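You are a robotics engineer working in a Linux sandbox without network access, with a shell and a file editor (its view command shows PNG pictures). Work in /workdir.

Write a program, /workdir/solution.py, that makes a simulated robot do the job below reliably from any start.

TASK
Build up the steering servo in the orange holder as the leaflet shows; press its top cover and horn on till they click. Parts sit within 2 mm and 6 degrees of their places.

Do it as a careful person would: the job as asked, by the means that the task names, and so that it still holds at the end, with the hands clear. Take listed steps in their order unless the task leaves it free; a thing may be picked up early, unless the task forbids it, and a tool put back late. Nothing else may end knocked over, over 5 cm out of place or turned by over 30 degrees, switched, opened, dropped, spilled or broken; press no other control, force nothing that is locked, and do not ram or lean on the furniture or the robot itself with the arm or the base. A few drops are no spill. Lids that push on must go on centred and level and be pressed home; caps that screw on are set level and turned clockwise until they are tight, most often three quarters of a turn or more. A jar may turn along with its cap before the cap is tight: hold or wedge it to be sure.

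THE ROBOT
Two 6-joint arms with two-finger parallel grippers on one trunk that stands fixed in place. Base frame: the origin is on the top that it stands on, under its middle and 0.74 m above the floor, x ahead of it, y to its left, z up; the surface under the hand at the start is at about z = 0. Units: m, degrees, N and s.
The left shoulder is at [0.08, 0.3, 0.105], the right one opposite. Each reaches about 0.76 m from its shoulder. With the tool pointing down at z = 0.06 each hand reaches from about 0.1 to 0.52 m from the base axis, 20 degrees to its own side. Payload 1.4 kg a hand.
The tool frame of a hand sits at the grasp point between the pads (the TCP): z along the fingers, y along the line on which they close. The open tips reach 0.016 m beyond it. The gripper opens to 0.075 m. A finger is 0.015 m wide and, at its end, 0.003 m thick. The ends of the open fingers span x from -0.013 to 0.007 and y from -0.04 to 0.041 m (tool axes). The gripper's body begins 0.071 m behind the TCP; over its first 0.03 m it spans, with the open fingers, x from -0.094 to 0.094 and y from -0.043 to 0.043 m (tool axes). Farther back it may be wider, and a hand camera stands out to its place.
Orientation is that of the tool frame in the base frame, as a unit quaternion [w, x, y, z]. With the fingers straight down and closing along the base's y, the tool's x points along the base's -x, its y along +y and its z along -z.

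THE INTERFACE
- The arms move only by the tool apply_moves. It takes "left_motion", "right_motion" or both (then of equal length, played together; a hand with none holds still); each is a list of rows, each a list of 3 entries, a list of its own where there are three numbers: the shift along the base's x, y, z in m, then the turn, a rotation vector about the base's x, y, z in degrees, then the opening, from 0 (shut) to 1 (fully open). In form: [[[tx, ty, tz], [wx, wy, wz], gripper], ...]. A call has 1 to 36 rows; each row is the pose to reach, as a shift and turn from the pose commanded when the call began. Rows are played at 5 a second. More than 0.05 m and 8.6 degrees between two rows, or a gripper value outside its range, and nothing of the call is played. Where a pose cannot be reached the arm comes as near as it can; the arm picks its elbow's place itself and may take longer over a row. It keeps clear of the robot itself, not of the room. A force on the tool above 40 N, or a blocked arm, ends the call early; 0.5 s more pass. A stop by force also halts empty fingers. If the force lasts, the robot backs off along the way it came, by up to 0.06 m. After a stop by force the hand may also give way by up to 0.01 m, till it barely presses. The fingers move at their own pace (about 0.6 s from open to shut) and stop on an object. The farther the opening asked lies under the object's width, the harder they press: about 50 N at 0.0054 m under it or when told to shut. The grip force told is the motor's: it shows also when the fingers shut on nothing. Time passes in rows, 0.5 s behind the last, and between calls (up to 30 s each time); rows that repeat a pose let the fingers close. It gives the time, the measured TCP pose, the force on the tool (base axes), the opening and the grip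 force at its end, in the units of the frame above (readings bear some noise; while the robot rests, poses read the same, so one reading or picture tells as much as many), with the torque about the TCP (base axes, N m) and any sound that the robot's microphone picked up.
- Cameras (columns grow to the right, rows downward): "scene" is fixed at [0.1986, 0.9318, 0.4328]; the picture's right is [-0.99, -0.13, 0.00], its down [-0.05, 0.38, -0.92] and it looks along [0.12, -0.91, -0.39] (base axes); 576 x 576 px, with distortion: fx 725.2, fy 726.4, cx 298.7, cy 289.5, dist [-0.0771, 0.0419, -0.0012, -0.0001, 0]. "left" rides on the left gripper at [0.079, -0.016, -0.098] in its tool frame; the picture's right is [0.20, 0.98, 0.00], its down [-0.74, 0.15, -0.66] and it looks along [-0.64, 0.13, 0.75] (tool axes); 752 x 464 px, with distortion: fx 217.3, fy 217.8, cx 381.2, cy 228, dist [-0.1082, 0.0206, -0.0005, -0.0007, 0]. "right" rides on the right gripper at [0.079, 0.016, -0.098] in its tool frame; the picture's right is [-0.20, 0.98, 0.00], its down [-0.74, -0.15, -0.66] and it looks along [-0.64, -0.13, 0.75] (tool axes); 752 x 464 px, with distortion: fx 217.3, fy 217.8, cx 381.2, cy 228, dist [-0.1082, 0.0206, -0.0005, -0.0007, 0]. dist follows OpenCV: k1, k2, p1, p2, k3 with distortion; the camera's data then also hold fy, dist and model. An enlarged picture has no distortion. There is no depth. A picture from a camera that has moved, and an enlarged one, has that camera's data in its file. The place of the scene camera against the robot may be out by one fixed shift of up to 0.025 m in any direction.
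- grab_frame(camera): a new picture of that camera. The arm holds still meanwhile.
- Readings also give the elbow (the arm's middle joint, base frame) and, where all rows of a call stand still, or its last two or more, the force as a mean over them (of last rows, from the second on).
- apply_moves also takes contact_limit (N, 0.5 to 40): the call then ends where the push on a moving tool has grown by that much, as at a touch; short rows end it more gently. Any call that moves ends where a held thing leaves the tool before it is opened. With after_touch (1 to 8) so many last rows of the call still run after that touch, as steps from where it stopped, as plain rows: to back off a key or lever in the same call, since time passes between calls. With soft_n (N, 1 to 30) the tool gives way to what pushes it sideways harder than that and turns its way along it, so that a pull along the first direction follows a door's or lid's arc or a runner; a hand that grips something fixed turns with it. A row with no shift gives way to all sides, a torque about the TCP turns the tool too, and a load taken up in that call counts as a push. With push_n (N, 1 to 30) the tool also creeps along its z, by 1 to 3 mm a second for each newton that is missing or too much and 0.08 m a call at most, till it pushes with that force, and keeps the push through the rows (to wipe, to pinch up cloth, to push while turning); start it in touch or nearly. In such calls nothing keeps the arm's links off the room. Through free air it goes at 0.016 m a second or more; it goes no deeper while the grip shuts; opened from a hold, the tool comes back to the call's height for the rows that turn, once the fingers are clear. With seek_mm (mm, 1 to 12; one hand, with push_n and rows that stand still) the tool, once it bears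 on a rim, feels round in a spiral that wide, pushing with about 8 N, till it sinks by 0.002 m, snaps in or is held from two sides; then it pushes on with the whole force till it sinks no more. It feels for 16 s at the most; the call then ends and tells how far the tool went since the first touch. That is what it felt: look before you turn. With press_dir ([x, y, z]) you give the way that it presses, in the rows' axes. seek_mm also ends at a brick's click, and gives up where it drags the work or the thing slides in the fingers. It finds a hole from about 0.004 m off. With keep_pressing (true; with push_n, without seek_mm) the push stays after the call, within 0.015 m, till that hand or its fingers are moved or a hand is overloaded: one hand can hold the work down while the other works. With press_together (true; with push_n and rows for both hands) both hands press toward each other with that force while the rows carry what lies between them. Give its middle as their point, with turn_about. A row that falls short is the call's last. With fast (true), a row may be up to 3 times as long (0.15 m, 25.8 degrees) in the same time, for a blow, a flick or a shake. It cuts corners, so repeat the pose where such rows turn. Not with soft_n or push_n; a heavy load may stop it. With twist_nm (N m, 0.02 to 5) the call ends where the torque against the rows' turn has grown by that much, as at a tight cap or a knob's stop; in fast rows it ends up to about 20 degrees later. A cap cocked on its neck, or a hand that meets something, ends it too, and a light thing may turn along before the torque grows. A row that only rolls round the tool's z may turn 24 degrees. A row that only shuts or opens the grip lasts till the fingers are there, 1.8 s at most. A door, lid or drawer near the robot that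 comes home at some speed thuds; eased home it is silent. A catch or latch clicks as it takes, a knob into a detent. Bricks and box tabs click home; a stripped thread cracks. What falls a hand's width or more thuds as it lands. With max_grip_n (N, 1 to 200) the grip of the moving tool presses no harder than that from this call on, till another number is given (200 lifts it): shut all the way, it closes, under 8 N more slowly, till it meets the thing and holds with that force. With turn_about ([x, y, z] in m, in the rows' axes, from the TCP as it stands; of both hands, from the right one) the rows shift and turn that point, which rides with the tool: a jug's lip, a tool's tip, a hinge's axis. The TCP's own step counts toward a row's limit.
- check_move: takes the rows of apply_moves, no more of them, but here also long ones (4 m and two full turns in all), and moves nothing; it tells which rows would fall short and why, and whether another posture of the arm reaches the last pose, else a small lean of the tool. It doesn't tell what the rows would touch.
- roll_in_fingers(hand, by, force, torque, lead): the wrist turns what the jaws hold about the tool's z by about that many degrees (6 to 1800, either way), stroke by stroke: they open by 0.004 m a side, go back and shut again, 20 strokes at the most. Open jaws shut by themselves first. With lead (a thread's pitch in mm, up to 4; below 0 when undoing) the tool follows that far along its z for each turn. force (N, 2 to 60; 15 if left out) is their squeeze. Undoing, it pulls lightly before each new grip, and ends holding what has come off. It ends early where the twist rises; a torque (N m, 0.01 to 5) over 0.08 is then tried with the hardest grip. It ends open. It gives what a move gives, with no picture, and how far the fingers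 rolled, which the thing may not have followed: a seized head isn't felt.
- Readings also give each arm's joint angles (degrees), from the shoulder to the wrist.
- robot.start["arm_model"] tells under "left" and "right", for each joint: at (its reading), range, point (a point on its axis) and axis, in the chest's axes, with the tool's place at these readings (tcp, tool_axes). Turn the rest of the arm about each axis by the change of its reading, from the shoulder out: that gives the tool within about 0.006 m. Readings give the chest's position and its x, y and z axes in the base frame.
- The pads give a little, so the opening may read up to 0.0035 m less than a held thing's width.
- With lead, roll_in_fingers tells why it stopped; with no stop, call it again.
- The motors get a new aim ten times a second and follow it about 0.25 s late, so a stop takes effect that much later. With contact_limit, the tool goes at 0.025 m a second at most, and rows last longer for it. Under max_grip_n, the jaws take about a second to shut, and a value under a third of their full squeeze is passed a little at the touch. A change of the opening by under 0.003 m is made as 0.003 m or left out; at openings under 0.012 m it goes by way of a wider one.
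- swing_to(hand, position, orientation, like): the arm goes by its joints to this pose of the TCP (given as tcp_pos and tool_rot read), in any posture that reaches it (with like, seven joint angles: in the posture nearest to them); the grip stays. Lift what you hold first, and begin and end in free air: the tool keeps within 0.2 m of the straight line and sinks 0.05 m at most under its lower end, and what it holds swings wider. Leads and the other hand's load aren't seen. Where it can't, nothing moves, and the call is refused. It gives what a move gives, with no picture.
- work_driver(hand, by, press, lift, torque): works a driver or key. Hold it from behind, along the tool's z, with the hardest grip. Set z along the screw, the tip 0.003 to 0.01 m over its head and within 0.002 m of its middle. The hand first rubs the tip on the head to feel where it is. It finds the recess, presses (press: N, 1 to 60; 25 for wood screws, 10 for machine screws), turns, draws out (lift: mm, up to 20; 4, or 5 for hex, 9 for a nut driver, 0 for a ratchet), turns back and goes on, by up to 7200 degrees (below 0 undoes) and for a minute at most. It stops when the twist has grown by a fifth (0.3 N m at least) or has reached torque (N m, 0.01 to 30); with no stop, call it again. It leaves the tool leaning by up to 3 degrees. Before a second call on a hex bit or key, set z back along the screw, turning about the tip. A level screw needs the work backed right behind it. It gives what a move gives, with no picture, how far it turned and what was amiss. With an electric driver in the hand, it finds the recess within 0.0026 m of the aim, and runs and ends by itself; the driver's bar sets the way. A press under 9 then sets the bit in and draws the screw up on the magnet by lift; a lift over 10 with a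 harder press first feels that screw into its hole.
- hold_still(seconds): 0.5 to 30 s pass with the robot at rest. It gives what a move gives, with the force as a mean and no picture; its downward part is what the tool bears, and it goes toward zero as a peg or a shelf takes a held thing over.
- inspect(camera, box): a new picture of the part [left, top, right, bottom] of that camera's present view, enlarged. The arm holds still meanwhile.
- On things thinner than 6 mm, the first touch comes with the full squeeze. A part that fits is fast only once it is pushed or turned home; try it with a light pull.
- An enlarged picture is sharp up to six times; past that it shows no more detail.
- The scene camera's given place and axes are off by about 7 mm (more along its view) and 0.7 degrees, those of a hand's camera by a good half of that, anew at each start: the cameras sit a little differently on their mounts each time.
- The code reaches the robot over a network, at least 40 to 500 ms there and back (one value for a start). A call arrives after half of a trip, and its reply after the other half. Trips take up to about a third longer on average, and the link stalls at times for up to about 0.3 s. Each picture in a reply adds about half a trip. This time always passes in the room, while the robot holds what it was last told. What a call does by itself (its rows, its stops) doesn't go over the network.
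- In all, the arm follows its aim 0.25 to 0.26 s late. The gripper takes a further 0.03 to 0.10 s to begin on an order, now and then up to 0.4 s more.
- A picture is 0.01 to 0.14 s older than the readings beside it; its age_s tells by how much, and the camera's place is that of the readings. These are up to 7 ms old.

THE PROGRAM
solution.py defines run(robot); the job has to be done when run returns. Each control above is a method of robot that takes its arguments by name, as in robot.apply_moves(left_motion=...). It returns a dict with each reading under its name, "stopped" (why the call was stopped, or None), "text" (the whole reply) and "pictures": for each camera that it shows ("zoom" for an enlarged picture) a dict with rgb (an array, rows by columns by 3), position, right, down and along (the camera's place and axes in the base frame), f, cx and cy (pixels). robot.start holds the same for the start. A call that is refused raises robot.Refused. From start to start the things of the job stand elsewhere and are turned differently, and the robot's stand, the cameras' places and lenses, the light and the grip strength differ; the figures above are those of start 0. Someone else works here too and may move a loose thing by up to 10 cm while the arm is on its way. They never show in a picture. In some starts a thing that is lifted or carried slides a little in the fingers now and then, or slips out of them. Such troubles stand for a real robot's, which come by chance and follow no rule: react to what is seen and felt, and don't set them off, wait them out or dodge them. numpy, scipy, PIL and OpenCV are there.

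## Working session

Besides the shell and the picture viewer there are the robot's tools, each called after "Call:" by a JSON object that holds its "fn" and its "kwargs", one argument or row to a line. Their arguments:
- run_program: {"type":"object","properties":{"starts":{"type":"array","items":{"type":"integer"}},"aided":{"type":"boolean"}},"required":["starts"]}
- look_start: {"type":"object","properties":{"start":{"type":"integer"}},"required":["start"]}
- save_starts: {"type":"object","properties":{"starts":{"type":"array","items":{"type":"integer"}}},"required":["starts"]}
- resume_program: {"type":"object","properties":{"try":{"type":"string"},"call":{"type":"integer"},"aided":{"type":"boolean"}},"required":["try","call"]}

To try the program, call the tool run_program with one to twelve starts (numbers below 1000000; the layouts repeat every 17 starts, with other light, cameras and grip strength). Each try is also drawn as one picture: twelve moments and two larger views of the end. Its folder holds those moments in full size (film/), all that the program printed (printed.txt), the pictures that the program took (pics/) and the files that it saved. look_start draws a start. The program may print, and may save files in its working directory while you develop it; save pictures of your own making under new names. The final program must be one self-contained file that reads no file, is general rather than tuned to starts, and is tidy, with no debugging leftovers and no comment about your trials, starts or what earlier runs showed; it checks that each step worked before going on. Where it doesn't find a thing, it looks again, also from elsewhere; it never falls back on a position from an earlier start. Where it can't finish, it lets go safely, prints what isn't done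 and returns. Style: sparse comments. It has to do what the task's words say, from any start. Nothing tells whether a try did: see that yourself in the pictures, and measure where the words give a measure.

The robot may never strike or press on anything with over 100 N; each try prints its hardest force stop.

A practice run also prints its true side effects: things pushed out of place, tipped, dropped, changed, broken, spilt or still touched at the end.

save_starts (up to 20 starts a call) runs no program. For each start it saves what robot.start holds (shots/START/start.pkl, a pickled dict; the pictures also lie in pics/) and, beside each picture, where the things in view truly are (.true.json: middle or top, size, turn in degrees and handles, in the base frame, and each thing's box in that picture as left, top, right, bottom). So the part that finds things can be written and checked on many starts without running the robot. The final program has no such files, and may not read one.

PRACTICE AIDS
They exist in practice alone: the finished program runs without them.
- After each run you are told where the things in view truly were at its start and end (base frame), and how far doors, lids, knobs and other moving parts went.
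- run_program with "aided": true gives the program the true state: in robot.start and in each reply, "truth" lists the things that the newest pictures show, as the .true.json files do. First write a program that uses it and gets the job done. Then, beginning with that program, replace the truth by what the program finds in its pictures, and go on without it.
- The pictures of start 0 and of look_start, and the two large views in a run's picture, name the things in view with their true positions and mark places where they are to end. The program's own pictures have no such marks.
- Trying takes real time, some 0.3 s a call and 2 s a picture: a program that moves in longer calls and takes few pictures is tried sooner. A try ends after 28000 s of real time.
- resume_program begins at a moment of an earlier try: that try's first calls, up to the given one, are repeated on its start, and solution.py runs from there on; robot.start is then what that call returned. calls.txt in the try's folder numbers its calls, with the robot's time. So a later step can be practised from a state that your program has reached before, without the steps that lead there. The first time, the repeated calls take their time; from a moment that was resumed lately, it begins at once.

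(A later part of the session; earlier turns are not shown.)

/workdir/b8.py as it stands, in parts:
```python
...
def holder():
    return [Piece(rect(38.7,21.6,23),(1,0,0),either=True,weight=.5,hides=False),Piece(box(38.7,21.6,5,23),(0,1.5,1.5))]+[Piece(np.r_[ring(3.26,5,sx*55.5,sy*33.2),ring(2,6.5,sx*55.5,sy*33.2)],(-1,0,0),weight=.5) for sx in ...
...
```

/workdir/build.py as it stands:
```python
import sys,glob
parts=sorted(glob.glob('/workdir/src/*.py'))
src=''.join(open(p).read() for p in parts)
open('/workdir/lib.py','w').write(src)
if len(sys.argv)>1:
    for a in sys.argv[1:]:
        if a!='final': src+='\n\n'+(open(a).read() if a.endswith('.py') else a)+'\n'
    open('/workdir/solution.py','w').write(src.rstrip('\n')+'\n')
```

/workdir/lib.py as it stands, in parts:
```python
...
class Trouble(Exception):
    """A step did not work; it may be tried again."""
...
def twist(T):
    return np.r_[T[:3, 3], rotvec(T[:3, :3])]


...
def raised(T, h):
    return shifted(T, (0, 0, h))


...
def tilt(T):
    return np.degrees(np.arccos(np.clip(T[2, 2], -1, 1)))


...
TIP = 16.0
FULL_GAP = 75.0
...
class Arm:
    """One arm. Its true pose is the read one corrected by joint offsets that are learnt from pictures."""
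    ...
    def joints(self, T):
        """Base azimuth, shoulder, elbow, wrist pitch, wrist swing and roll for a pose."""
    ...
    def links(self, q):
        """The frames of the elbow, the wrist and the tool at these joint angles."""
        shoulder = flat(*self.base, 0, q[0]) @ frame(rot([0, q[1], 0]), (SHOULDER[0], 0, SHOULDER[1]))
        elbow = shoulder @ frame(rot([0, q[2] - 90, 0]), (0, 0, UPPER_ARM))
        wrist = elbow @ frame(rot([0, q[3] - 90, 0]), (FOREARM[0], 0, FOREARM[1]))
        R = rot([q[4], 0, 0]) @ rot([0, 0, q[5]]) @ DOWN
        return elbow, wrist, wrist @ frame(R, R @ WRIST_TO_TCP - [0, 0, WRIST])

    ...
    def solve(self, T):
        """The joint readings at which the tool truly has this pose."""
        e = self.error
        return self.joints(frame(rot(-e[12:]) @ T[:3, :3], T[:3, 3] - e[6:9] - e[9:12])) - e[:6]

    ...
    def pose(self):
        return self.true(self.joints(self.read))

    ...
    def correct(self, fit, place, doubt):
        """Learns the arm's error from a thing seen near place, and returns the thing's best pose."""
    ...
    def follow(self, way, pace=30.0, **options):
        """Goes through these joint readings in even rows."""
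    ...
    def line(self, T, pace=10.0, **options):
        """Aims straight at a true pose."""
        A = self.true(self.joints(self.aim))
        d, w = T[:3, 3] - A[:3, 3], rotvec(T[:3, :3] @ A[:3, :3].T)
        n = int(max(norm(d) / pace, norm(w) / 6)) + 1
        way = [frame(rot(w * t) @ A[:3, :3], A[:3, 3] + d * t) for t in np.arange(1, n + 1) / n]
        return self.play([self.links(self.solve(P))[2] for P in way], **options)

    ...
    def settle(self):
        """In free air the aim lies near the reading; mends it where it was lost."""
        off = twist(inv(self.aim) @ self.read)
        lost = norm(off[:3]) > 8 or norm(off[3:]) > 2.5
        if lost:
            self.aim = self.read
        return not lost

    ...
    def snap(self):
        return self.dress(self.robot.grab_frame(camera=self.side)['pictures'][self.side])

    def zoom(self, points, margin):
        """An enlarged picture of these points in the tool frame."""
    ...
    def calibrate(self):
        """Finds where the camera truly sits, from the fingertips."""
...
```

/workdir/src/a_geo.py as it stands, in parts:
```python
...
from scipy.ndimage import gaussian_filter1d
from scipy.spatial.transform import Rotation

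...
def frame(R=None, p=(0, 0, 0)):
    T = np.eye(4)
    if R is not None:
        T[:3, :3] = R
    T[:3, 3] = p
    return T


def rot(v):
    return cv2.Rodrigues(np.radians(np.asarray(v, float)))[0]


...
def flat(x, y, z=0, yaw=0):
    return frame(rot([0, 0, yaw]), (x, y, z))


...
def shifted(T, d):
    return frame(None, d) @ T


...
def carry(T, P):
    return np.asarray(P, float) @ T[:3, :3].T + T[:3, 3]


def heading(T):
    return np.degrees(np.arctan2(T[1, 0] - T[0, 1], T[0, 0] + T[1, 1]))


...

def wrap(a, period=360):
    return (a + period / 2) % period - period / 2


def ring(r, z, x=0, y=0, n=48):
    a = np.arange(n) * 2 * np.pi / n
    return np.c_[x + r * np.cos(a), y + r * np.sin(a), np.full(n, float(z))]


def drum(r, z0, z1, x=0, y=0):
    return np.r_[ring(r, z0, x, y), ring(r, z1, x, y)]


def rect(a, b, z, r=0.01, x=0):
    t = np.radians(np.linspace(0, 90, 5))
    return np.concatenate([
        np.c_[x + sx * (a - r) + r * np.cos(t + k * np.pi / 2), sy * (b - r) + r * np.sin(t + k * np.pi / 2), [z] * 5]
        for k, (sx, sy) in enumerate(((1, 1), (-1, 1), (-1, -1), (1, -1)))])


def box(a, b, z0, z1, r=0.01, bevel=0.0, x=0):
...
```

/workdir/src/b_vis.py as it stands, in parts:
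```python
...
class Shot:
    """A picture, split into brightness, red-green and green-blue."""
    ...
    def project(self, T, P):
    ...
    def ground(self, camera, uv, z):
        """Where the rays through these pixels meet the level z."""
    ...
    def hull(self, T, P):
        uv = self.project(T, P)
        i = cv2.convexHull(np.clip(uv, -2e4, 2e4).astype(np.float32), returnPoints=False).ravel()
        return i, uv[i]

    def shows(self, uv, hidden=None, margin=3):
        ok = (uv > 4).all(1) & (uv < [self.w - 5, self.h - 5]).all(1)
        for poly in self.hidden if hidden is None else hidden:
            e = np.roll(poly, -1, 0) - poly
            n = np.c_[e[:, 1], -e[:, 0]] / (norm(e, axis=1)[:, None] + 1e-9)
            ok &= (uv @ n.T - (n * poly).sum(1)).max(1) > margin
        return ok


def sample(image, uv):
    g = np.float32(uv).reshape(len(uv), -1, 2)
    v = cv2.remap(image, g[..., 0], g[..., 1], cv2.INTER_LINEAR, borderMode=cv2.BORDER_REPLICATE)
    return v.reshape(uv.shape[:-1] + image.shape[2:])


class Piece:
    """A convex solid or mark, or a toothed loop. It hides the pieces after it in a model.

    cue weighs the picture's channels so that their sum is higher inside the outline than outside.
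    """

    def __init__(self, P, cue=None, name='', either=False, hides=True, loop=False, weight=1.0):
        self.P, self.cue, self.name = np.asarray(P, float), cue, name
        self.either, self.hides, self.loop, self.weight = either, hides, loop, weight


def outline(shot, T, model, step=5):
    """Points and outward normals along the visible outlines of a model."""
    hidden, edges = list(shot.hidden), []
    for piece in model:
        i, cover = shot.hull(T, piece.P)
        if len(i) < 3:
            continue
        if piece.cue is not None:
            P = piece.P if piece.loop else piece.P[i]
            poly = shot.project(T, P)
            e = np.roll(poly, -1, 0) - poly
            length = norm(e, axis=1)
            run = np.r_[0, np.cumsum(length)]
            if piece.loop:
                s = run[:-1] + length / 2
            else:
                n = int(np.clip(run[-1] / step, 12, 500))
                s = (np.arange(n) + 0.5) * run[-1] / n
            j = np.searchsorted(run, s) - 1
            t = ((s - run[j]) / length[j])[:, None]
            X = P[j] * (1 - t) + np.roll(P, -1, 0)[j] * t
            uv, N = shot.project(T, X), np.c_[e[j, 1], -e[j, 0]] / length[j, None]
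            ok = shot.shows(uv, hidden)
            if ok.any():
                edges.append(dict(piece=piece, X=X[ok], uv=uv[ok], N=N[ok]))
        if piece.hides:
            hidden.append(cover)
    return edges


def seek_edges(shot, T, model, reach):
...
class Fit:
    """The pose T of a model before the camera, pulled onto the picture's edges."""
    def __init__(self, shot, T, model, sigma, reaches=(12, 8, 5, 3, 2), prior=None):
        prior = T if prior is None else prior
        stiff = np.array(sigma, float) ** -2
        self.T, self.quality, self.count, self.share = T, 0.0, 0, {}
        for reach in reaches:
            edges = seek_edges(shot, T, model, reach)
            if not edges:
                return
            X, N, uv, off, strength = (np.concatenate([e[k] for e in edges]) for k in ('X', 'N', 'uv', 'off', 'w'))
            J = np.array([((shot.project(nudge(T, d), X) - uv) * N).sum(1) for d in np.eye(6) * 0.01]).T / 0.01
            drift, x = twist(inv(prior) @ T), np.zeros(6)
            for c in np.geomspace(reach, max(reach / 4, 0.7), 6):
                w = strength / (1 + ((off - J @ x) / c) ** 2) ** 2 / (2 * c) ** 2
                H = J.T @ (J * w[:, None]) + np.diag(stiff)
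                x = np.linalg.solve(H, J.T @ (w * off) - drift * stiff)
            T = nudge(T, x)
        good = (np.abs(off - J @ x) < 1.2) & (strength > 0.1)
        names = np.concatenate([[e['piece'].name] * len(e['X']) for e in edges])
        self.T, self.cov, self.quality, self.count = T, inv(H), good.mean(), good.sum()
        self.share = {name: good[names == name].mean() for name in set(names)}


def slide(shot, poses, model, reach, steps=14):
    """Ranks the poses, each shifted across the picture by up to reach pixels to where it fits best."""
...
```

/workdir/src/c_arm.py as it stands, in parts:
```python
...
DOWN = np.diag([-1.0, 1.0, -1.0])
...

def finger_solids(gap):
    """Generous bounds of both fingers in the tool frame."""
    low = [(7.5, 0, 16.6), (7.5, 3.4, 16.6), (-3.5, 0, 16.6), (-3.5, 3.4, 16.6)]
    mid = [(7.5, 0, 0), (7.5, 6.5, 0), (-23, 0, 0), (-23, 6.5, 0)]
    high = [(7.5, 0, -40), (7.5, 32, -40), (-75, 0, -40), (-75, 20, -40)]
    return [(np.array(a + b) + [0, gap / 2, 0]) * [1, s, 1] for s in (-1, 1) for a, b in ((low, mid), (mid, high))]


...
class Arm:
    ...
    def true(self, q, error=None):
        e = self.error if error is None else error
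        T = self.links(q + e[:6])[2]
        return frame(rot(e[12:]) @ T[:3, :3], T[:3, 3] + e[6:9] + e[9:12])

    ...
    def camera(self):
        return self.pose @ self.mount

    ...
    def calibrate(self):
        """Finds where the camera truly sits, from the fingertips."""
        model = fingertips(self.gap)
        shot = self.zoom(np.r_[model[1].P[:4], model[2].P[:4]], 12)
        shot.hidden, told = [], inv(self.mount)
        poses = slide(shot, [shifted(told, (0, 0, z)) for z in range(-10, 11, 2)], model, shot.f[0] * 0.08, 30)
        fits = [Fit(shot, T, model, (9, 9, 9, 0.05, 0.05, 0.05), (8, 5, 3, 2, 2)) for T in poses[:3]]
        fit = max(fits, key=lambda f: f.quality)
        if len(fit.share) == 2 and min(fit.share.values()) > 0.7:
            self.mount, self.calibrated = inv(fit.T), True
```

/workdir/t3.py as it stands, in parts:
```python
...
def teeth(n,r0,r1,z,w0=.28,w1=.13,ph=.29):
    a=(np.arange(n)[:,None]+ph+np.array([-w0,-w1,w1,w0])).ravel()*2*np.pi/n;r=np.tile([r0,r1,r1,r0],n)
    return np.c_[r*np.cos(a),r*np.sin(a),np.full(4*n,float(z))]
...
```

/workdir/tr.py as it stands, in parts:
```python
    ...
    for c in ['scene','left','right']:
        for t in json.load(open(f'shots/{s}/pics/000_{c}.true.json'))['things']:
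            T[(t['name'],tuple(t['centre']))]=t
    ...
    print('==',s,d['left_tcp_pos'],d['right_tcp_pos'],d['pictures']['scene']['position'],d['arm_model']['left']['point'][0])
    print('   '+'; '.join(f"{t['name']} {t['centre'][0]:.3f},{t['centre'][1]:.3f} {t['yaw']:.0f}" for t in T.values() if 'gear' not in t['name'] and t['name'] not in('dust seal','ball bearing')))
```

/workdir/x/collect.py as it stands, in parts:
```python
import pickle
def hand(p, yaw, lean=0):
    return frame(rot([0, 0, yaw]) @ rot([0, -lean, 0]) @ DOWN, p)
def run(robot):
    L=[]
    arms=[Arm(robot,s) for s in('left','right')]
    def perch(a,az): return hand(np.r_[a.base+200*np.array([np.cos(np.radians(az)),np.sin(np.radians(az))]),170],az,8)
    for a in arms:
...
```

View /workdir/pics/a.png

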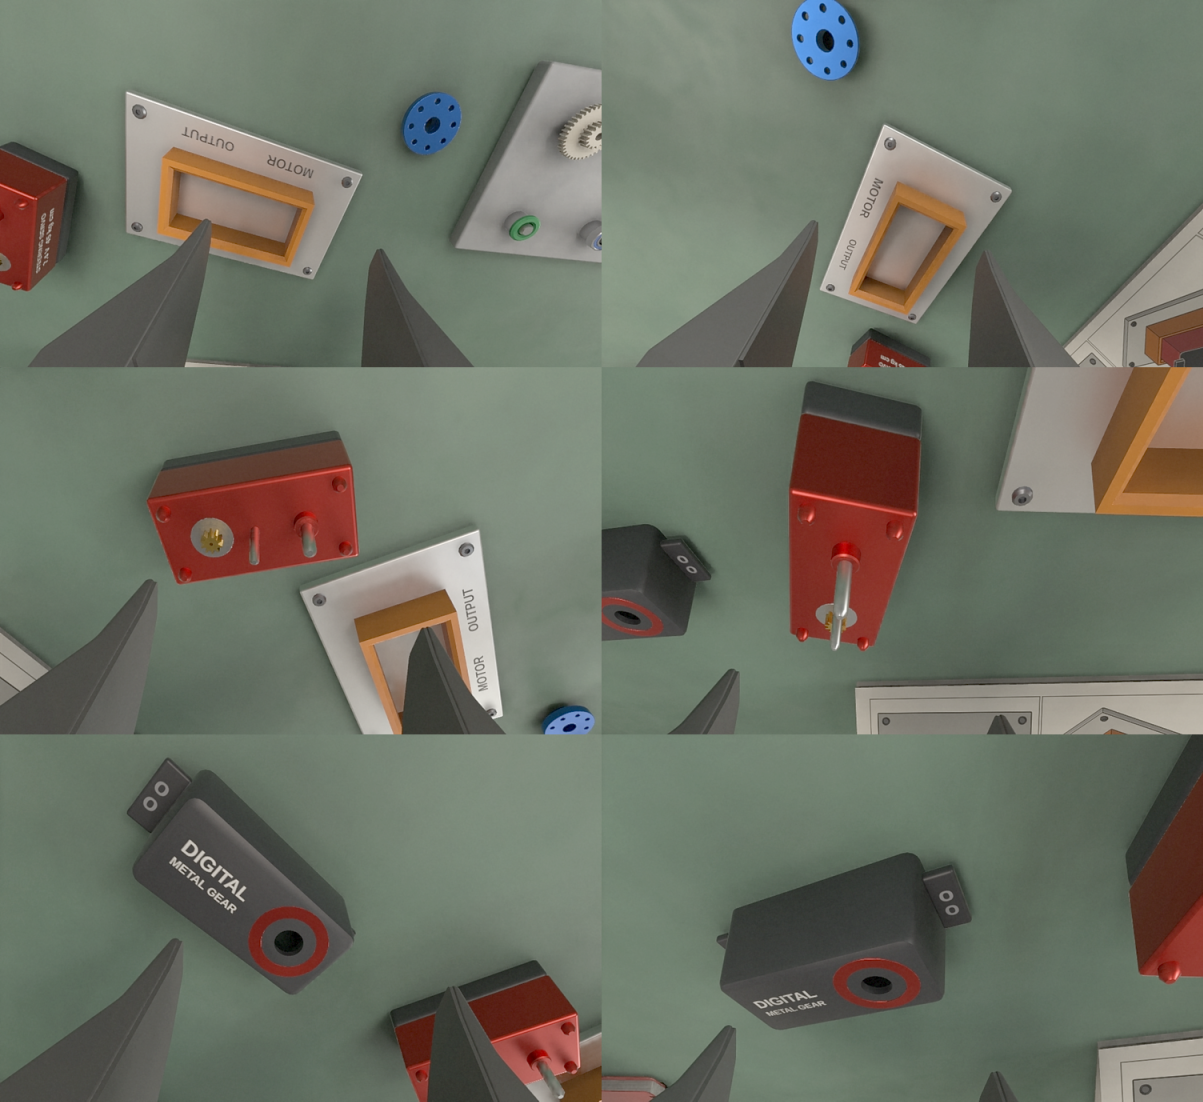

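```bash
cd /workdir && python3 - <<'EOF'
import re
p='src/a_geo.py';s=open(p).read()
s=s.replace("from scipy.spatial.transform","from scipy.spatial import ConvexHull\nfrom scipy.spatial.transform")
s=s.replace('''def rect(a''','''def teeth(n, r, z):
    a = (np.arange(n)[:, None] + [-0.02, 0.15, 0.43, 0.6]).ravel() * 2 * np.pi / n
    radii = np.tile([r - 0.6, r + 0.58, r + 0.58, r - 0.6], n)
    return np.c_[radii * np.cos(a), radii * np.sin(a), np.full(4 * n, float(z))]


def grid(xs, ys, zs):
    return np.array(list(itertools.product(xs, ys, zs)), float)


def rect(a''')
s=s.replace('''def wrap(''','''def level(T, z):
    return flat(T[0, 3], T[1, 3], z, heading(T))


def wrap(''')
open(p,'w').write(s)

p='src/b_vis.py';s=open(p).read()
s=s.replace('''        return ok


def sample''','''        return ok

    def colours(self):
        """Maps of the plain colours, judged against the green mat; 0.5 where the view is blocked."""
        rgb = cv2.GaussianBlur(self.rgb.astype(np.float32), (0, 0), 0.8) + 1
        r, g, b = cv2.split(rgb)
        green = (g > 1.12 * r) & (g > b) & (g > 25)
        mat = np.median(rgb[green] if green.mean() > 0.02 else rgb.reshape(-1, 3), 0)
        h, s, v = cv2.split(cv2.cvtColor(rgb * np.float32([0.77, 1, 0.84] / mat), cv2.COLOR_RGB2HSV))
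        mat = (h > 95) & (h < 175) & (s > 0.1) & (s < 0.42)
        maps = dict(mat=mat, other=~mat, pale=~mat & (s < 0.22) & (v > 1.3), grey=~mat & (s < 0.3) & (v > 0.6),
                    dark=~mat & (v < 0.7) & (s < 0.45), red=((h < 14) | (h > 340)) & (s > 0.45),
                    orange=(h > 14) & (h < 34) & (s > 0.55), brass=(h > 34) & (h < 60) & (s > 0.5),
                    green=(h > 110) & (h < 165) & (s > 0.42), blue=(h > 195) & (h < 245) & (s > 0.45))
        blocked = np.ones((self.h, self.w), np.uint8)
        blocked[1:-1, 1:-1] = 0
        for poly in self.hidden:
            cv2.fillConvexPoly(blocked, np.int32(np.clip(poly, -2e4, 2e4)), 1)
        return {name: np.where(blocked, 0.5, m).astype(np.float32) for name, m in maps.items()}


def sample''')
s=s.replace("loop=False, weight=1.0):\n        self.P, self.cue, self.name = np.asarray(P, float), cue, name","loop=False, weight=1.0, above=-1e3):\n        self.P, self.cue, self.name, self.above = np.asarray(P, float), cue, name, above")
s=s.replace("ok = shot.shows(uv, hidden)\n","ok = shot.shows(uv, hidden) & (X[:, 2] > piece.above)\n")
s=s.replace("names = np.concatenate([[e['piece'].name] * len(e['X']) for e in edges])","names = np.array([e['piece'].name for e in edges for _ in e['X']])")
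s=s.replace("for name in set(names)}","for name in set(names.tolist())}")
open(p,'w').write(s)

p='src/c_arm.py';s=open(p).read()
a=s.index("        poses = slide(shot, [shifted(told");
s=s[:a]+'''        poses = slide(shot, [shifted(told, (0, 0, z)) for z in range(-16, 17, 2)], model, shot.f[0] * 0.09, 30)
        fits = [Fit(shot, T, model, (9, 9, 9, 0.6, 0.3, 0.6), (8, 5, 3, 2, 2), told) for T in poses[:4]]
        fit = max(fits, key=lambda f: f.quality)
        if len(fit.share) == 2 and min(fit.share.values()) > 0.8:
            self.mount, self.calibrated = inv(fit.T), True


'''
s=s.replace('''def finger_solids(''','''def hand(p, yaw, lean=0):
    """A tool pose; the camera looks toward yaw, and lean swings the fingertips that way."""
    return frame(rot([0, 0, yaw]) @ rot([0, -lean, 0]) @ DOWN, p)


def finger_solids(''')
open(p,'w').write(s)
EOF
cat > src/d_parts.py <<'EOF'
# ---------------------------------------------------------------- the things on the bench

DARK, LIGHT, RED, NOT_RED, NOT_MAT = (-1, 0, 0), (1, 0, 0), (0, 1.5, -1.5), (0, -2, 0), (0.3, 3, -1.5)
FLOOR, RIM, DECK = 5.0, 23.0, 38.0
MIDDLE_PIN, OUTPUT_PIN = -1.0, 16.0
PEG_SEAT = 20.0


class Thing:
    """model: its outlines; solids: convex bounds; paint: points and their colours; marks: colour, place and size of a patch."""

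    def __init__(self, name, model, solids, paint=(), marks=(), period=360):
        self.name, self.model, self.solids, self.paint, self.marks, self.period = name, model, solids, paint, marks, period
        self.points = np.concatenate(solids)
        self.planes = [np.unique(ConvexHull(P).equations.round(3), axis=0) for P in solids]
        self.pose = None

    def distance(self, P):
        local = carry(inv(self.pose), P)
        return min((local @ E[:, :3].T + E[:, 3]).max(1).min() for E in self.planes)


class Part(Thing):
    """width, height, force: how it is gripped; seat: its x and z on the case; mouth: the z at which it meets its guide."""

    def __init__(self, *looks, width, height, force, seat, mouth, peg=None, leeway=0, period=360):
        super().__init__(*looks, period=period)
        self.width, self.height, self.force, self.seat, self.mouth = width, height, force, seat, mouth
        self.peg, self.leeway = peg, leeway
        self.held = None


def make_holder():
    body = box(38.7, 21.6, FLOOR, RIM)
    screws = [Piece(np.r_[ring(3.26, FLOOR, x, y), ring(2, FLOOR + 1.5, x, y)], DARK, 'screws')
              for x in (-55.5, 55.5) for y in (-33.2, 33.2)]
    model = [Piece(rect(38.7, 21.6, RIM), LIGHT, 'rim', either=True, hides=False, weight=0.5),
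             Piece(body, (0, 1.5, 1.5), 'frame'), *screws, Piece(box(62.44, 40.09, 3.6, FLOOR, 0.8, 0.7), NOT_MAT, 'plate')]
    paint = [(np.r_[grid(range(-36, 37, 12), (-19, 19), [21]), grid((-36, 36), (-7, 7), [21])], 'orange'),
             (np.r_[grid((-57, 57), (-24, 0, 24), [FLOOR]), grid((-45, 45), (-35, 35), [FLOOR])], 'grey')]
    return Thing('holder', model, [body, box(62.5, 40, 0, FLOOR)], paint, [('orange', (0, 0, 18), 60)], 180)


def make_block():
    slab = box(80, 50, 2.4, 12, 1.5, 1)
    pegs = [drum(12.6, 12, 47 if (x, y) == (0, -26) else 30, x, y) for x in (-52, 0, 52) for y in (-26, 26)]
    paint = [(np.r_[grid(range(-75, 76, 25), (-45, 45), [12]), grid((-75, -26, 26, 75), (-20, 0, 20), [12])], 'other'),
             (grid((-75, -26, 26, 75), (-44, 0, 44), [12]), 'grey'),
             (np.r_[grid(range(-80, 81, 40), (-62, 62), [6]), grid((-92, 92), (-40, 0, 40), [6])], 'mat')]
    marks = [('brass', (-52, -26, 24), 23), ('green', (52, 26, 23), 13)]
    return Thing('peg block', [Piece(P) for P in pegs] + [Piece(slab, NOT_MAT, 'slab')], [slab], paint, marks)


def make_leaflet():
    face = np.array([(x, y, z) for x in (-210, 210) for y, z in ((-93, 0), (58, 265))], float)
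    paint = [(grid(range(-200, 201, 25), [-90], [6]), 'pale'), (grid(range(-200, 201, 25), [-104], [0]), 'mat'),
             (np.array([(x, -93 + 151 * t, 265 * t) for x in (-203, -70, 70, 203) for t in np.linspace(0.05, 0.95, 7)]), 'pale'),
             (grid((-222, 222), (-95, -75), [0]), 'mat')]
    return Thing('leaflet', [Piece(face, (1, 2, 0), 'face')], [np.r_[face, grid((-210, 210), [100], [0])]], paint)


def make_mast():
    mast = Thing('mast', [], [drum(55, 0, 45), np.r_[ring(45, 45), ring(25, 150)], drum(25, 0, 900)])
    mast.pose = np.eye(4)
    return mast


def case_model(sunk):
    """The case's outlines, less what lies under the height sunk."""
    pins = [Piece(np.r_[drum(r, DECK + 5, DECK + 20, x), ring(r / 2, DECK + 21.4, x)], NOT_RED, 'pins', weight=0.3)
            for r, x in ((1.5, MIDDLE_PIN), (2, OUTPUT_PIN))]
    studs = [Piece(drum(2, DECK, DECK + 4, x, y)) for x in (-28.5, 28.5) for y in (-11, 11)]
    model = [*pins, Piece(drum(3.6, DECK, DECK + 5, -15.8)), Piece(ring(7.3, DECK, -15.8), NOT_RED, 'motor'), *studs,
             Piece(box(32.84, 15.84, 11.5, DECK, 1.2, 0.7), RED, 'body', above=sunk)]
    return model + [Piece(box(32.84, 15.84, 0, 11.5, 1.2, 0.7), (-0.5, 0, -1), 'foot', above=sunk)]


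def make_case():
    paint = [(grid((-29, -6, 8, 29), (-12, 12), [DECK]), 'red'), (grid((-25, 0, 25), [0], [15]), 'other'),
             (np.r_[grid((-42, 42), (-10, 10), [20]), grid((-20, 20), (-27, 27), [20])], 'mat')]
    return Part('case', case_model(-1), [box(33, 16, 0, DECK), box(10.5, 2, DECK, 59.5, x=8)], paint, [('red', (0, 0, 28), 62)],
                width=32, height=27, force=40, seat=(0, 0), mouth=RIM - FLOOR)


def make_cover():
    rings = [Piece(ring(r, 29, OUTPUT_PIN), cue, 'ring', hides=False) for r, cue in ((4.64, DARK), (9, NOT_RED), (13.04, (0, 2, 0)))]
    tabs = [Piece(box(4.5, 12, 4, 7, 0.7, 0.5, x)) for x in (-37.5, 37.5)]
    model = [*rings, *tabs, Piece(box(33, 16, 0, 29, 4, 2.3), (-0.3, 4, -3), 'body')]
    paint = [(ring(11, 29, OUTPUT_PIN, n=10), 'red'), (grid((-29, -15, 0), (-12, 12), [27]), 'dark'), (grid((-25, 0), [0], [8]), 'other')]
    return Part('top cover', model, [box(33, 16, 0, 29), box(42, 12, 4, 7)], paint, [('red', (OUTPUT_PIN, 0, 29), 22)],
                width=32, height=15, force=45, seat=(0, DECK), mouth=DECK + 40.5)


def make_gear(name, colour, cogs, radius, thick, tall, bore, hub, **fitting):
    model = [Piece(ring(bore, tall), DARK, 'bore', hides=False), Piece(drum(hub, thick, tall)),
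             Piece(teeth(cogs, radius + 0.5, thick), LIGHT, 'teeth', either=True, hides=False, loop=True)]
    paint = [(ring(8, thick, n=10), colour), (ring(18, 0, n=10), 'mat')]
    return Part(name, model, [drum(radius + 1.1, 0, thick), drum(hub, thick, tall)], paint, [(colour, (0, 0, thick), 23)],
                width=2 * radius, height=thick / 2, force=20, mouth=DECK + 21.4, leeway=15, period=360 / cogs, **fitting)


def make_parts():
    """All parts, in the leaflet's order."""
    bearing = [Piece(ring(5.27, 5), (0, 2, 2), 'inner', hides=False), Piece(ring(6.79, 5), (0, -2, -2), 'outer', hides=False),
               Piece(drum(8, 0, 5), LIGHT, 'race', either=True, weight=0.5)]
    seal = [Piece(ring(4.2, 4), (0, 2, 0), 'bore', hides=False, weight=0.3), Piece(drum(8, 1.2, 2.5), NOT_RED, 'rim')]
    horn = [Piece(ring(3.75, 11), DARK, 'bore', hides=False),
            *[Piece(ring(1.22, 11, x, y, 16), DARK, 'holes', hides=False) for x, y, _ in ring(10.58, 0, n=8)],
            Piece(drum(14, 6.15, 11), (0, -1, -1.5), 'disc')]
    around = (ring(20, 0, n=10), 'mat')
    shaft = dict(mouth=DECK + 40.5, leeway=180)
    return [
        make_case(),
        make_gear('white gear', 'pale', 39, 11, 4, 9, 1.72, 5.6, peg=(52, -26), seat=(MIDDLE_PIN, DECK)),
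        make_gear('brass gear', 'brass', 41, 11.5, 4, 9.2, 2.17, 5.6, peg=(-52, -26), seat=(OUTPUT_PIN, DECK + 4.5)),
        make_gear('black gear', 'dark', 41, 11.5, 4, 10.1, 1.68, 6.1, peg=(-52, 26), seat=(MIDDLE_PIN, DECK + 9)),
        make_gear('output gear', 'grey', 39, 11, 5, 27, 1.08, 5.2, peg=(0, -26), seat=(OUTPUT_PIN, DECK + 13.5)),
        Part('ball bearing', bearing, [drum(8, 0, 5)], [(ring(6, 4, n=8), 'other'), around], [('other', (0, 0, 4), 17)],
             width=16, height=2.5, force=20, peg=(0, 26), seat=(OUTPUT_PIN, DECK + 20.5), period=0, **shaft),
        make_cover(),
        Part('dust seal', seal, [drum(8, 0, 4)], [(ring(6, 3, n=8), 'green'), around], [('green', (0, 0, 3), 13)],
             width=16, height=2.5, force=8, peg=(52, 26), seat=(OUTPUT_PIN, DECK + 29), period=0, **shaft),
        Part('horn', horn, [drum(14, 6, 11), drum(7, 0, 6)], [(ring(7, 11, n=8), 'blue'), around], [('blue', (0, 0, 9), 28)],
             width=28, height=8, force=40, seat=(OUTPUT_PIN, DECK + 33), period=45, **shaft)]


def patches(shot, camera, colours, thing):
    """Spots where a patch of the right colour and size lies, each with the patch's place on the thing."""
    for colour, mark, size in thing.marks:
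        count, _, stats, middles = cv2.connectedComponentsWithStats(np.uint8(colours[colour] > 0.9))
        for area, uv in zip(stats[1:, cv2.CC_STAT_AREA], middles[1:]):
            if area >= 8:
                p, across, down = shot.ground(camera, uv + [[0, 0], [1, 0], [0, 1]], mark[2])
                slant = (camera[2, 3] - p[2]) / norm(camera[:3, 3] - p)
                seen = np.sqrt(area * norm(np.cross(across - p, down - p)) * np.sqrt(slant))
                if slant > 0.3 and 0.45 * size < seen < 1.35 * size:
                    yield p, np.array(mark, float)


def agreement(shot, camera, colours, thing, spots, yaws, mark=(0, 0, 0)):
    """The pose, of all these spots and yaws, at which the thing's colours agree best with the picture."""
    turns, score = np.array([rot([0, 0, a]).T for a in yaws]), 0
    for P, colour in thing.paint:
        uv = shot.project(inv(camera), spots[:, None, None] + (P - mark) @ turns)
        score += sample(colours[colour], uv).mean(-1) / len(thing.paint)
    i, j = np.unravel_index(cv2.blur(score, (3, 1)).argmax(), score.shape)
    return score[i, j], flat(*spots[i], yaws[j]) @ frame(None, -np.array(mark))


def guesses(shot, camera, colours, thing):
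    """Likely poses of a thing in a wide picture, the best first."""
    near, yaws = grid(range(-12, 13, 3), range(-12, 13, 3), [0]), np.arange(0, thing.period if thing.period > 90 else 1, 4)
    found = [agreement(shot, camera, colours, thing, p + near, yaws, mark) for p, mark in patches(shot, camera, colours, thing)]
    return sorted(found, key=lambda f: -f[0])


EOF
python3 build.py && cat > t4.py <<'EOF'
from dev import *
import sys,time
class R: pass
def truth(s):
    T={}
    for c in ['scene','left','right']:
        for t in json.load(open(f'shots/{s}/pics/000_{c}.true.json'))['things']: T[t['name']]=(t['centre'][0]*1e3,t['centre'][1]*1e3,t['yaw'])
    return T
P=make_parts();things=dict(holder=make_holder(),block=make_block(),case=P[0],cover=P[6],horn=P[8]);names=dict(block='peg block',case='servo case',cover='servo top cover',horn='servo horn')
leaf=make_leaflet()
for st in range(9):
    L=pickle.load(open(f'runs/009_start{st}/survey.pkl','rb'));tr=truth(st);print('==',st)
    for l in L[:4]:
        shot=Shot(l['pic']);cam=l['read']@l['mount'];shot.hidden=[shot.hull(inv(l['mount']),P)[1] for P in finger_solids(75)+[box(50, 70, -110, -40, x=-42)]]
        C=shot.colours();t0=time.time()
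        sc,T=agreement(shot,cam,C,leaf,grid(range(300,801,15),range(-500,501,15),[0]),np.arange(-170,-9,5))
        sc,T=agreement(shot,cam,C,leaf,T[:3,3]+grid(range(-30,31,4),range(-30,31,4),[0]),heading(T)+np.arange(-8,8.1,1))
        o=f"{l['az']:4d} leaf {sc:.2f} {(np.r_[T[:2,3],heading(T)]-tr['leaflet']).round().astype(int)} {time.time()-t0:.1f}s"
        for k,t in things.items():
            G=guesses(shot,cam,C,t);o+=' |'+k
            for sc,T in G[:2]:
                if sc<.55: continue
                d=np.r_[T[:2,3],heading(T)]-tr.get(names.get(k),(0,0,0));d[2]=wrap(d[2],180 if k=='case' else 360)
                o+=f' {sc:.2f}'+str(d.round().astype(int).tolist()[:2 if k=='horn' else 3]).replace(' ','')
        print(o)
EOF
python3 t4.py
```

```text
== 0
  25 leaf 0.75 [48  7 -2] 0.6s |holder 0.76[335,104,44] |block 0.85[15,6,-1] 0.60[-365,677,-149] |case |cover |horn 0.95[22,1]
 -10 leaf 0.72 [ -30 -185   69] 0.5s |holder 0.95[333,85,44] |block 0.91[15,-5,3] |case 0.92[10,-12,-3] |cover 0.80[28,-36,32] |horn 0.98[18,-13]
 -45 leaf 0.70 [-241 -203   33] 0.6s |holder 0.95[319,79,48] |block 0.90[-9,-19,3] 0.87[-9,-18,3] |case |cover 0.65[61,77,80] |horn 0.93[2,-17]
 -80 leaf 0.80 [-17 -13   8] 0.5s |holder 0.95[298,82,48] 0.64[507,-20,56] |block 0.74[-39,-10,7] 0.70[189,-148,-37] |case |cover 0.89[284,70,100] 0.87[8,-44,44] |horn 0.92[-23,-18]
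== 1
  25 leaf 0.67 [167 567  75] 0.5s |holder 0.72[318,109,44] |block 0.86[17,-3,-7] 0.83[17,-4,-3] |case 0.92[-2,9,14] |cover |horn 0.90[-7,2]
 -10 leaf 0.72 [  1 -32  -4] 0.5s |holder 0.98[321,90,44] 0.67[433,-160,44] |block 0.83[24,-13,-3] |case 0.88[3,-5,18] |cover 0.97[4,1,-4] |horn
 -45 leaf 0.71 [-164 -100   39] 0.7s |holder 0.95[322,76,40] |block 0.82[12,-25,-3] |case 0.88[-6,-18,18] |cover 1.00[0,-14,-4] |horn 0.90[2,-27]
 -80 leaf 0.64 [-171  -55  -21] 0.5s |holder 0.95[309,72,48] |block 0.82[-13,-30,-3] |case 0.88[-17,-41,-58] |cover 0.99[-9,-22,0] |horn 0.90[-16,-29]
== 2
  25 leaf 0.63 [ 31 477 -81] 0.5s |holder |block |case 0.67[-295,1121,-12] |cover 0.66[54,937,-61] 0.56[-226,1182,-69] |horn
 -10 leaf 0.86 [-41   9  -3] 0.5s |holder 0.69[276,-118,88] |block 0.76[-16,21,-3] 0.59[321,319,-99] |case 0.84[-56,90,24] 0.67[188,1066,-76] |cover 0.79[232,124,-37] 0.58[0,982,175] |horn 0.60[-34,47]
 -45 leaf 0.69 [-247  -79  -11] 0.6s |holder |block 1.00[-1,16,-3] 1.00[-1,17,-3] |case |cover |horn
 -80 leaf 0.68 [-30  86 -90] 0.5s |holder |block 0.98[9,5,-3] |case |cover |horn
== 3
  25 leaf 0.69 [104  67  -2] 0.5s |holder 0.60[326,97,52] |block 0.96[7,-6,2] 0.95[7,-7,2] |case 0.57[-172,1028,-79] |cover |horn
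 -10 leaf 0.78 [-106  -91   72] 0.6s |holder 0.97[319,91,44] 0.61[455,-77,56] |block 0.90[-6,-9,2] |case 0.92[-9,2,-11] 0.58[163,-33,9] |cover 1.00[-3,-6,1] 0.89[301,-253,13] |horn 0.85[0,-13]
 -45 leaf 0.69 [-102 -105   11] 0.5s |holder 0.95[311,91,48] |block 0.81[-15,-5,6] |case 0.81[5,6,-39] |cover 1.00[-6,-6,1] |horn 0.89[-3,-2]
 -80 leaf 0.85 [-28  -5   2] 0.5s |holder 0.95[301,96,44] |block 0.83[-28,-1,2] |case 0.79[-3,12,-35] |cover 1.00[-11,-5,-3] 0.87[274,-232,37] |horn 0.90[-16,0]
== 4
  25 leaf 0.75 [-31  -3   2] 0.5s |holder 0.79[336,133,44] |block |case |cover |horn
 -10 leaf 0.75 [-95 -86   8] 0.6s |holder 0.90[335,143,44] |block 0.77[-25,4,0] |case 0.98[-8,6,1] |cover 0.84[283,110,101] |horn 0.90[-17,12]
 -45 leaf 0.70 [-114 -116    1] 0.5s |holder 0.93[346,148,44] |block 0.89[-11,8,0] |case 0.93[3,15,1] |cover 0.87[298,122,97] 0.78[-5,26,9] |horn 0.90[-13,27]
 -80 leaf 0.79 [-53 -55  -3] 0.5s |holder 0.89[368,154,44] |block |case 0.92[13,18,-3] |cover 0.87[329,117,105] 0.80[40,-146,85] |horn 0.88[5,17]
== 5
  25 leaf 0.65 [247 370  72] 0.5s |holder 0.85[371,192,44] |block 0.76[-29,20,0] |case 0.78[0,35,57] |cover |horn
 -10 leaf 0.82 [-17  18  -3] 0.6s |holder 0.89[386,182,44] |block |case 0.92[-2,15,-7] |cover 0.89[224,46,24] |horn 0.92[1,16]
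 -45 leaf 0.66 [193 168 -24] 0.5s |holder 0.80[406,177,44] |block 0.88[30,9,-8] 0.83[34,7,-4] |case 0.92[6,5,1] 0.79[-81,-416,69] |cover 0.86[7,18,0] |horn 0.90[14,5]
 -80 leaf 0.73 [179  52 -38] 0.5s |holder 0.85[410,160,44] |block 0.64[44,-3,4] |case 0.92[13,-4,1] |cover 0.91[11,-4,0] 0.65[291,11,76] |horn 0.89[14,1]
== 6
  25 leaf 0.68 [249 362 119] 0.5s |holder 0.95[402,173,48] |block |case |cover 0.97[23,-1,4] |horn
 -10 leaf 0.78 [ -71 -133   68] 0.5s |holder 0.62[452,-86,80] 0.61[393,177,36] |block |case 0.58[334,-53,51] |cover 0.91[55,-157,80] |horn 0.90[6,-3]
 -45 leaf 0.68 [-177  -42   40] 0.5s |holder 0.88[380,168,48] |block 0.79[527,339,-92] |case 0.88[-8,-7,47] 0.77[64,-330,3] |cover 0.94[-2,1,0] |horn 0.80[0,1]
 -80 leaf 0.69 [-53  62 -23] 0.5s |holder 0.82[363,175,48] |block |case 0.89[-10,-5,-1] |cover 0.89[-23,9,4] 0.85[29,-127,92] |horn 0.87[-12,8]
== 7
  25 leaf 0.73 [30 11  7] 0.5s |holder 0.87[369,125,52] |block |case |cover 1.00[5,-10,-2] |horn
 -10 leaf 0.81 [ 1 13  5] 0.5s |holder 0.89[351,136,52] |block |case |cover 0.98[-6,0,2] 0.95[168,-287,114] |horn 0.85[-9,1]
 -45 leaf 0.75 [ 0 49  5] 0.5s |holder 0.93[348,152,48] |block 0.93[-29,23,3] 0.90[-30,24,3] |case 0.92[0,1,3] 0.75[46,-405,-25] |cover 1.00[-13,16,2] 0.75[155,-260,150] |horn 0.85[-14,12]
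 -80 leaf 0.78 [-33 -17   3] 0.5s |holder 0.95[351,169,52] |block |case 0.91[-1,16,3] |cover 0.91[176,-239,122] |horn 0.85[-8,33]
== 8
  25 leaf 0.77 [46 42  0] 0.5s |holder 0.90[334,160,92] 0.67[563,147,52] |block 0.92[27,21,4] 0.91[22,25,4] |case |cover 0.95[371,80,-174] 0.62[-200,844,118] |horn
 -10 leaf 0.70 [  13 -137   32] 0.6s |holder 0.90[326,133,92] |block 0.96[13,-5,4] 0.96[11,-7,8] |case |cover 0.99[26,-18,2] 0.77[49,-224,170] |horn
 -45 leaf 0.79 [5 6 9] 0.5s |holder 0.94[304,123,92] |block 0.88[-20,-23,4] 0.85[-20,-21,8] |case 0.81[5,-50,-39] |cover 1.00[6,-35,2] |horn 0.90[9,-38]
 -80 leaf 0.82 [  74 -197   72] 0.5s |holder 0.95[276,125,100] |block 0.67[-55,-17,8] |case |cover 0.98[-18,-30,-2] 0.89[285,80,-154] |horn 0.86[-12,-39]/workdir/lib.py:635: RuntimeWarning: invalid value encountered in sqrt
  seen = np.sqrt(area * norm(np.cross(across - p, down - p)) * np.sqrt(slant))
```

```bash
cd /workdir && python3 - <<'EOF'
p='src/d_parts.py';s=open(p).read()
a=s.index("def patches(")
s=s[:a]+'''class View:
    """A wide picture from a hand."""

    def __init__(self, arm):
        self.arm, self.q, self.shot = arm, arm.joints(arm.read), arm.snap()
        self.colours = self.shot.colours()

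    @property
    def camera(self):
        return self.arm.true(self.q) @ self.arm.mount

    def patches(self, thing):
        """Spots where a patch of the right colour and size lies, each with the patch's place on the thing."""
        camera = self.camera
        for colour, mark, size in thing.marks:
            _, _, stats, middles = cv2.connectedComponentsWithStats(np.uint8(self.colours[colour] > 0.9))
            for area, uv in zip(stats[1:, cv2.CC_STAT_AREA], middles[1:]):
                if area >= 8:
                    p, across, down = self.shot.ground(camera, uv + [[0, 0], [1, 0], [0, 1]], mark[2])
                    slant = (camera[2, 3] - p[2]) / norm(camera[:3, 3] - p)
                    if slant > 0.35 and 0.45 < np.sqrt(area * norm(np.cross(across - p, down - p)) * slant ** 0.5) / size < 1.35:
                        yield p, np.array(mark, float)

    def guesses(self, thing):
        """Likely poses of a thing, the best first."""
        near, yaws = grid(range(-12, 13, 3), range(-12, 13, 3), [0]), np.arange(0, thing.period if thing.period > 90 else 1, 4)
        found = [agreement([self], thing, p + near, yaws, mark) for p, mark in self.patches(thing)]
        return [T for score, T in sorted(found, key=lambda f: -f[0]) if score > 0.72]


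def agreement(views, thing, spots, yaws, mark=(0, 0, 0)):
    """The pose, of all these spots and yaws, at which the thing's colours agree best with the views."""
    turns, score = np.array([rot([0, 0, a]).T for a in yaws]), 0
    for view, (P, colour) in itertools.product(views, thing.paint):
        uv = view.shot.project(inv(view.camera), spots[:, None, None] + (P - mark) @ turns)
        score += sample(view.colours[colour], uv).mean(-1) / len(thing.paint) / len(views)
    i, j = np.unravel_index(cv2.blur(score, (3, 1)).argmax(), score.shape)
    return score[i, j], flat(*spots[i], yaws[j]) @ frame(None, -np.array(mark))


'''
open(p,'w').write(s)
EOF
cat > src/e_bench.py <<'EOF'
# ---------------------------------------------------------------- finding things and getting about

CRUISE = 135.0
FIXED, LOOSE = (0.02, 0.02, 0.02, 0.01, 0.01, 0.01), (60, 60, 0.4, 0.2, 0.2, 30)


def hand_points(gap):
    """Points on the outside of a hand, in the tool frame."""
    z = np.r_[np.arange(TIP, 0, -4), np.arange(0, -41, -8)]
    far, thick = -3.3 - 1.25 * (TIP - z), np.interp(-z, (-TIP, 0, 40), (3, 6, 30))
    finger = np.concatenate([np.c_[7 + (far - 7) * t, gap / 2 + thick * u, z] for t in (0, 0.5, 1) for u in (0, 1 - t / 2)])
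    return np.r_[finger, finger * [1, -1, 1], grid((-80, -35, 10), (-66, -22, 22, 66), (-45, -70)),
                 grid((-94, -47, 0, 47, 94), (-43, 0, 43), (-71, -101)), grid((60, 105), (-35, 0, 35), (-100, -135)),
                 ring(45, -130, -44, n=8), ring(45, -200, -44, n=8)]


class Bench:
    """What is known of the bench, and how the arms look at it and move over it."""

    def __init__(self, robot):
        self.robot = robot
        self.arms = [Arm(robot, side) for side in ('left', 'right')]
        self.holder, self.block, self.leaflet, self.mast = make_holder(), make_block(), make_leaflet(), make_mast()
        self.parts = make_parts()
        self.case, self.fitted = self.parts[0], []

    def perch(self, arm, azimuth):
        return hand(carry(flat(*arm.base, 0, azimuth), (180, 0, 175)), azimuth, 10)

    def outward(self, arm):
        return 1 if arm.side == 'left' else -1

    def park(self, arm):
        self.travel(arm, self.perch(arm, 15 * self.outward(arm)))

    def clearance(self, arm, q, gap, spare=()):
        """The least distance from the arm at these joint readings to anything but the spared things."""
        elbow, wrist, _ = arm.links(q)
        P = carry(arm.true(q), hand_points(gap))
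        forearm = np.linspace(elbow[:3, 3], wrist[:3, 3], 6)
        gaps = []
        for thing in [self.holder, self.block, self.leaflet, self.mast] + self.parts:
            if thing.pose is not None and thing not in spare and thing is not arm.load:
                tall = thing in (self.leaflet, self.mast)
                gaps.append(min(thing.distance(P) - 6, thing.distance(forearm) - 45) if tall else thing.distance(P))
        for other in self.arms:
            if other is not arm:
                Q = carry(other.pose, hand_points(other.gap)[-60:])
                gaps.append(norm(P[-60:, None] - Q, axis=2).min() - 45)
        return min(gaps)

    def travel(self, arm, T):
        """Goes up, over and down to a pose, by a way that is free."""
        if arm.pose[2, 3] < CRUISE - 25:
            self.rise(arm)
        start, end = arm.joints(arm.aim), arm.solve(T)
        tucked = [np.r_[q[0], arm.solve(self.perch(arm, q[0]))[1:4], 0, q[5]] for q in (start, end)]
        ways = [[end], [np.r_[end[0], start[1:]], end], [np.r_[start[0], end[1:]], end], [*tucked, end]]

        def room(way):
            qs = np.concatenate([np.linspace(a, b, 9)[1:] for a, b in zip([start] + way, way)])
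            return min(min(self.clearance(arm, q, arm.gap), arm.true(q)[2, 3] - 95, 20) for q in qs)

        if not arm.follow(max(ways, key=room)) or not arm.settle():
            raise Trouble(f'the {arm.side} arm did not get through')

    def rise(self, arm):
        T = arm.pose
        arm.line(raised(T, max(CRUISE - T[2, 3], 0)), pace=20)

    def views(self):
        """Wide pictures over the whole bench, from one arm after the other."""
        for arm in self.arms:
            if arm.load:
                continue
            for other in self.arms:
                if other is not arm:
                    self.park(other)
            for azimuth in (-10, -35, -60, -85, 25):
                self.travel(arm, self.perch(arm, azimuth * self.outward(arm)))
                if not arm.calibrated:
                    arm.calibrate()
                yield View(arm)

    def sight(self, arm, thing, guess=None, reach=8.0, turns=(0,), doubt=LOOSE):
        """Looks closely for a thing near a pose; a good fit places the thing and corrects the arm."""
        guess = thing.pose if guess is None else guess
        shot = arm.zoom(carry(inv(arm.pose) @ guess, thing.points), reach + 3)
        if thing is self.holder:
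            shot.hidden += [shot.hull(inv(arm.camera) @ part.pose, P)[1] for part in self.fitted for P in part.solids]
        slant = 0.3 + 3 * np.sqrt(np.trace(arm.cov[:6, :6]) / np.sum(Arm.SPREAD[:6] ** 2))
        fit = match(shot, inv(arm.camera) @ guess, thing.model, reach, turns, slant)
        self.shot, self.fit = shot, fit
        if fit.quality < 0.55 or fit.count < 25 or tilt(arm.camera @ fit.T) > 2 + 2 * slant:
            return False
        place = guess if doubt is FIXED else level(arm.camera @ fit.T, guess[2, 3])
        thing.pose = level(arm.correct(fit, place, doubt), guess[2, 3])
        return True

    def spot(self, view, thing):
        """Looks closely at what could be the thing in a wide picture."""
        for guess in view.guesses(thing)[:3]:
            ray = np.linspace(view.camera[:3, 3], guess[:3, 3], 60)
            if self.leaflet.pose is None or self.leaflet.distance(ray) > 0:
                turns = np.arange(-8, 9, 4) if thing in (self.holder, self.block) else np.arange(0, max(thing.period, 1), 9)
                if self.sight(view.arm, thing, guess, 20, turns):
                    return True
        return False

    def search(self, things, views):
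        missing = list(things)
        for view in views:
            missing = [thing for thing in missing if not self.spot(view, thing)]
            if not missing:
                return
        raise Trouble('cannot find the ' + ', the '.join(thing.name for thing in missing))

    def survey(self):
        for arm in self.arms:
            arm.grip = FULL_GAP
            arm.follow([arm.solve(self.perch(arm, arm.joints(arm.read)[0]))])
        seen = []
        for view in self.views():
            seen.append(view)
            for thing in (self.holder, self.block):
                if thing.pose is None:
                    self.spot(view, thing)
            if len(seen) >= 5 and self.holder.pose is not None:
                break
        self.seen = seen
        _, T = agreement(seen, self.leaflet, grid(range(250, 851, 15), range(-510, 511, 15), [0]), np.arange(-180, 1, 5))
        _, self.leaflet.pose = agreement(seen, self.leaflet, T[:3, 3] + grid(range(-30, 31, 3), range(-30, 31, 3), [0]),
                                         heading(T) + np.arange(-8, 9))
        self.search([t for t in [self.holder, self.block] + self.parts if t.pose is None and not getattr(t, 'peg', None)],
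                    self.views())


EOF
cat >> src/b_vis.py <<'EOF'
def match(shot, T, model, reach, turns=(0,), slant=1.0):
    """The best fit of a model within reach of a pose, turned by one of these angles and tipped by about slant."""
    middle = carry(T, model[-1].P.mean(0))
    depths = (0, -0.04, 0.04, -0.08, 0.08)[:1 if reach < 10 else 3 if slant < 2 else 5]
    poses = [shifted(T, middle * d) @ flat(0, 0, 0, a) for a in turns for d in depths]
    pixels = reach * shot.f[0] / middle[2]
    first = int(np.clip(pixels / 7, 3, 12))
    sigma = (reach, reach, reach, slant, slant, 6)
    fits = [Fit(shot, P, model, sigma, sorted({first, (first + 3) // 2, 3}, reverse=True) + [2, 2])
            for P in slide(shot, poses, model, pixels)[:4]]
    return max(fits, key=lambda f: f.count * f.quality)


EOF
cat > x/trace.py <<'EOF'
import pickle,time
from PIL import Image
np.set_printoptions(precision=2,suppress=True,linewidth=170)
LOG=[]
def show(shot,T,model,name):
    im=(255*(shot.rgb/255.)**.7).astype(np.uint8).copy()
    for o in seek_edges(shot,T,model,3):
        for uv,off,w in zip(o['uv'],o['off'],o['w']):
            cv2.circle(im,tuple(np.round(uv*16).astype(int).tolist()),12,(0,255,255) if abs(off)<1.5 and w>.1 else (255,0,255),-1,cv2.LINE_AA,4)
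    for p in shot.hidden: cv2.polylines(im,[np.int32(np.clip(p,-5e3,5e3))],True,(255,255,0))
    Image.fromarray(im).save(name+'.jpg',quality=88)
def xyz(T): return f'({T[0,3]:.1f},{T[1,3]:.1f},{T[2,3]:.1f} yaw {heading(T):.1f} tilt {tilt(T):.1f})'
NPIC=[0]
_match=match
def match(shot,T,model,*a,**k):
    f=_match(shot,T,model,*a,**k);NPIC[0]+=1
    show(shot,f.T,model,'f%03d'%NPIC[0])
    ok,jpg=cv2.imencode('.png',shot.rgb);d=dict(shot.__dict__);d.pop('ch');d['rgb']=None
    pickle.dump(dict(shot=d,png=jpg,T=T,a=a,k=k,fit=f.T,model=[p.__dict__ for p in model]),open('f%03d.pkl'%NPIC[0],'wb'))
    return f
def shares(f): return ' '.join(f'{k}:{v:.2f}' for k,v in sorted(f.share.items()))
_sight=Bench.sight
def sight(self,arm,thing,*a,**k):
    before=arm.pose;cam=arm.camera
    ok=_sight(self,arm,thing,*a,**k);f=self.fit;d=twist(inv(before)@arm.pose)
    print(f'  f{NPIC[0]:03d} {arm.side[0]} {thing.name} {"ok" if ok else "NO"} q={f.quality:.2f} n={f.count} {xyz(cam@f.T)} fix {norm(d[:3]):.1f}/{norm(d[3:]):.1f} [{shares(f)}]')
    return ok
Bench.sight=sight
EOF
cat > x/survey.py <<'EOF'
def run(robot):
    b=Bench(robot)
    try: b.survey()
    except Trouble as e: print('TROUBLE',e)
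    print([a.calibrated for a in b.arms],[a.error[:9] for a in b.arms])
    for t in [b.holder,b.block,b.leaflet]+b.parts:
        if t.pose is not None: print('=',t.name,xyz(t.pose))
    pickle.dump([(v.shot.rgb,{k:x for k,x in v.shot.__dict__.items() if k not in('ch','rgb')},v.camera) for v in b.seen],open('views.pkl','wb'))
EOF
python3 build.py x/trace.py x/survey.py && python3 -c "import solution"
```

```text
(no output)
```

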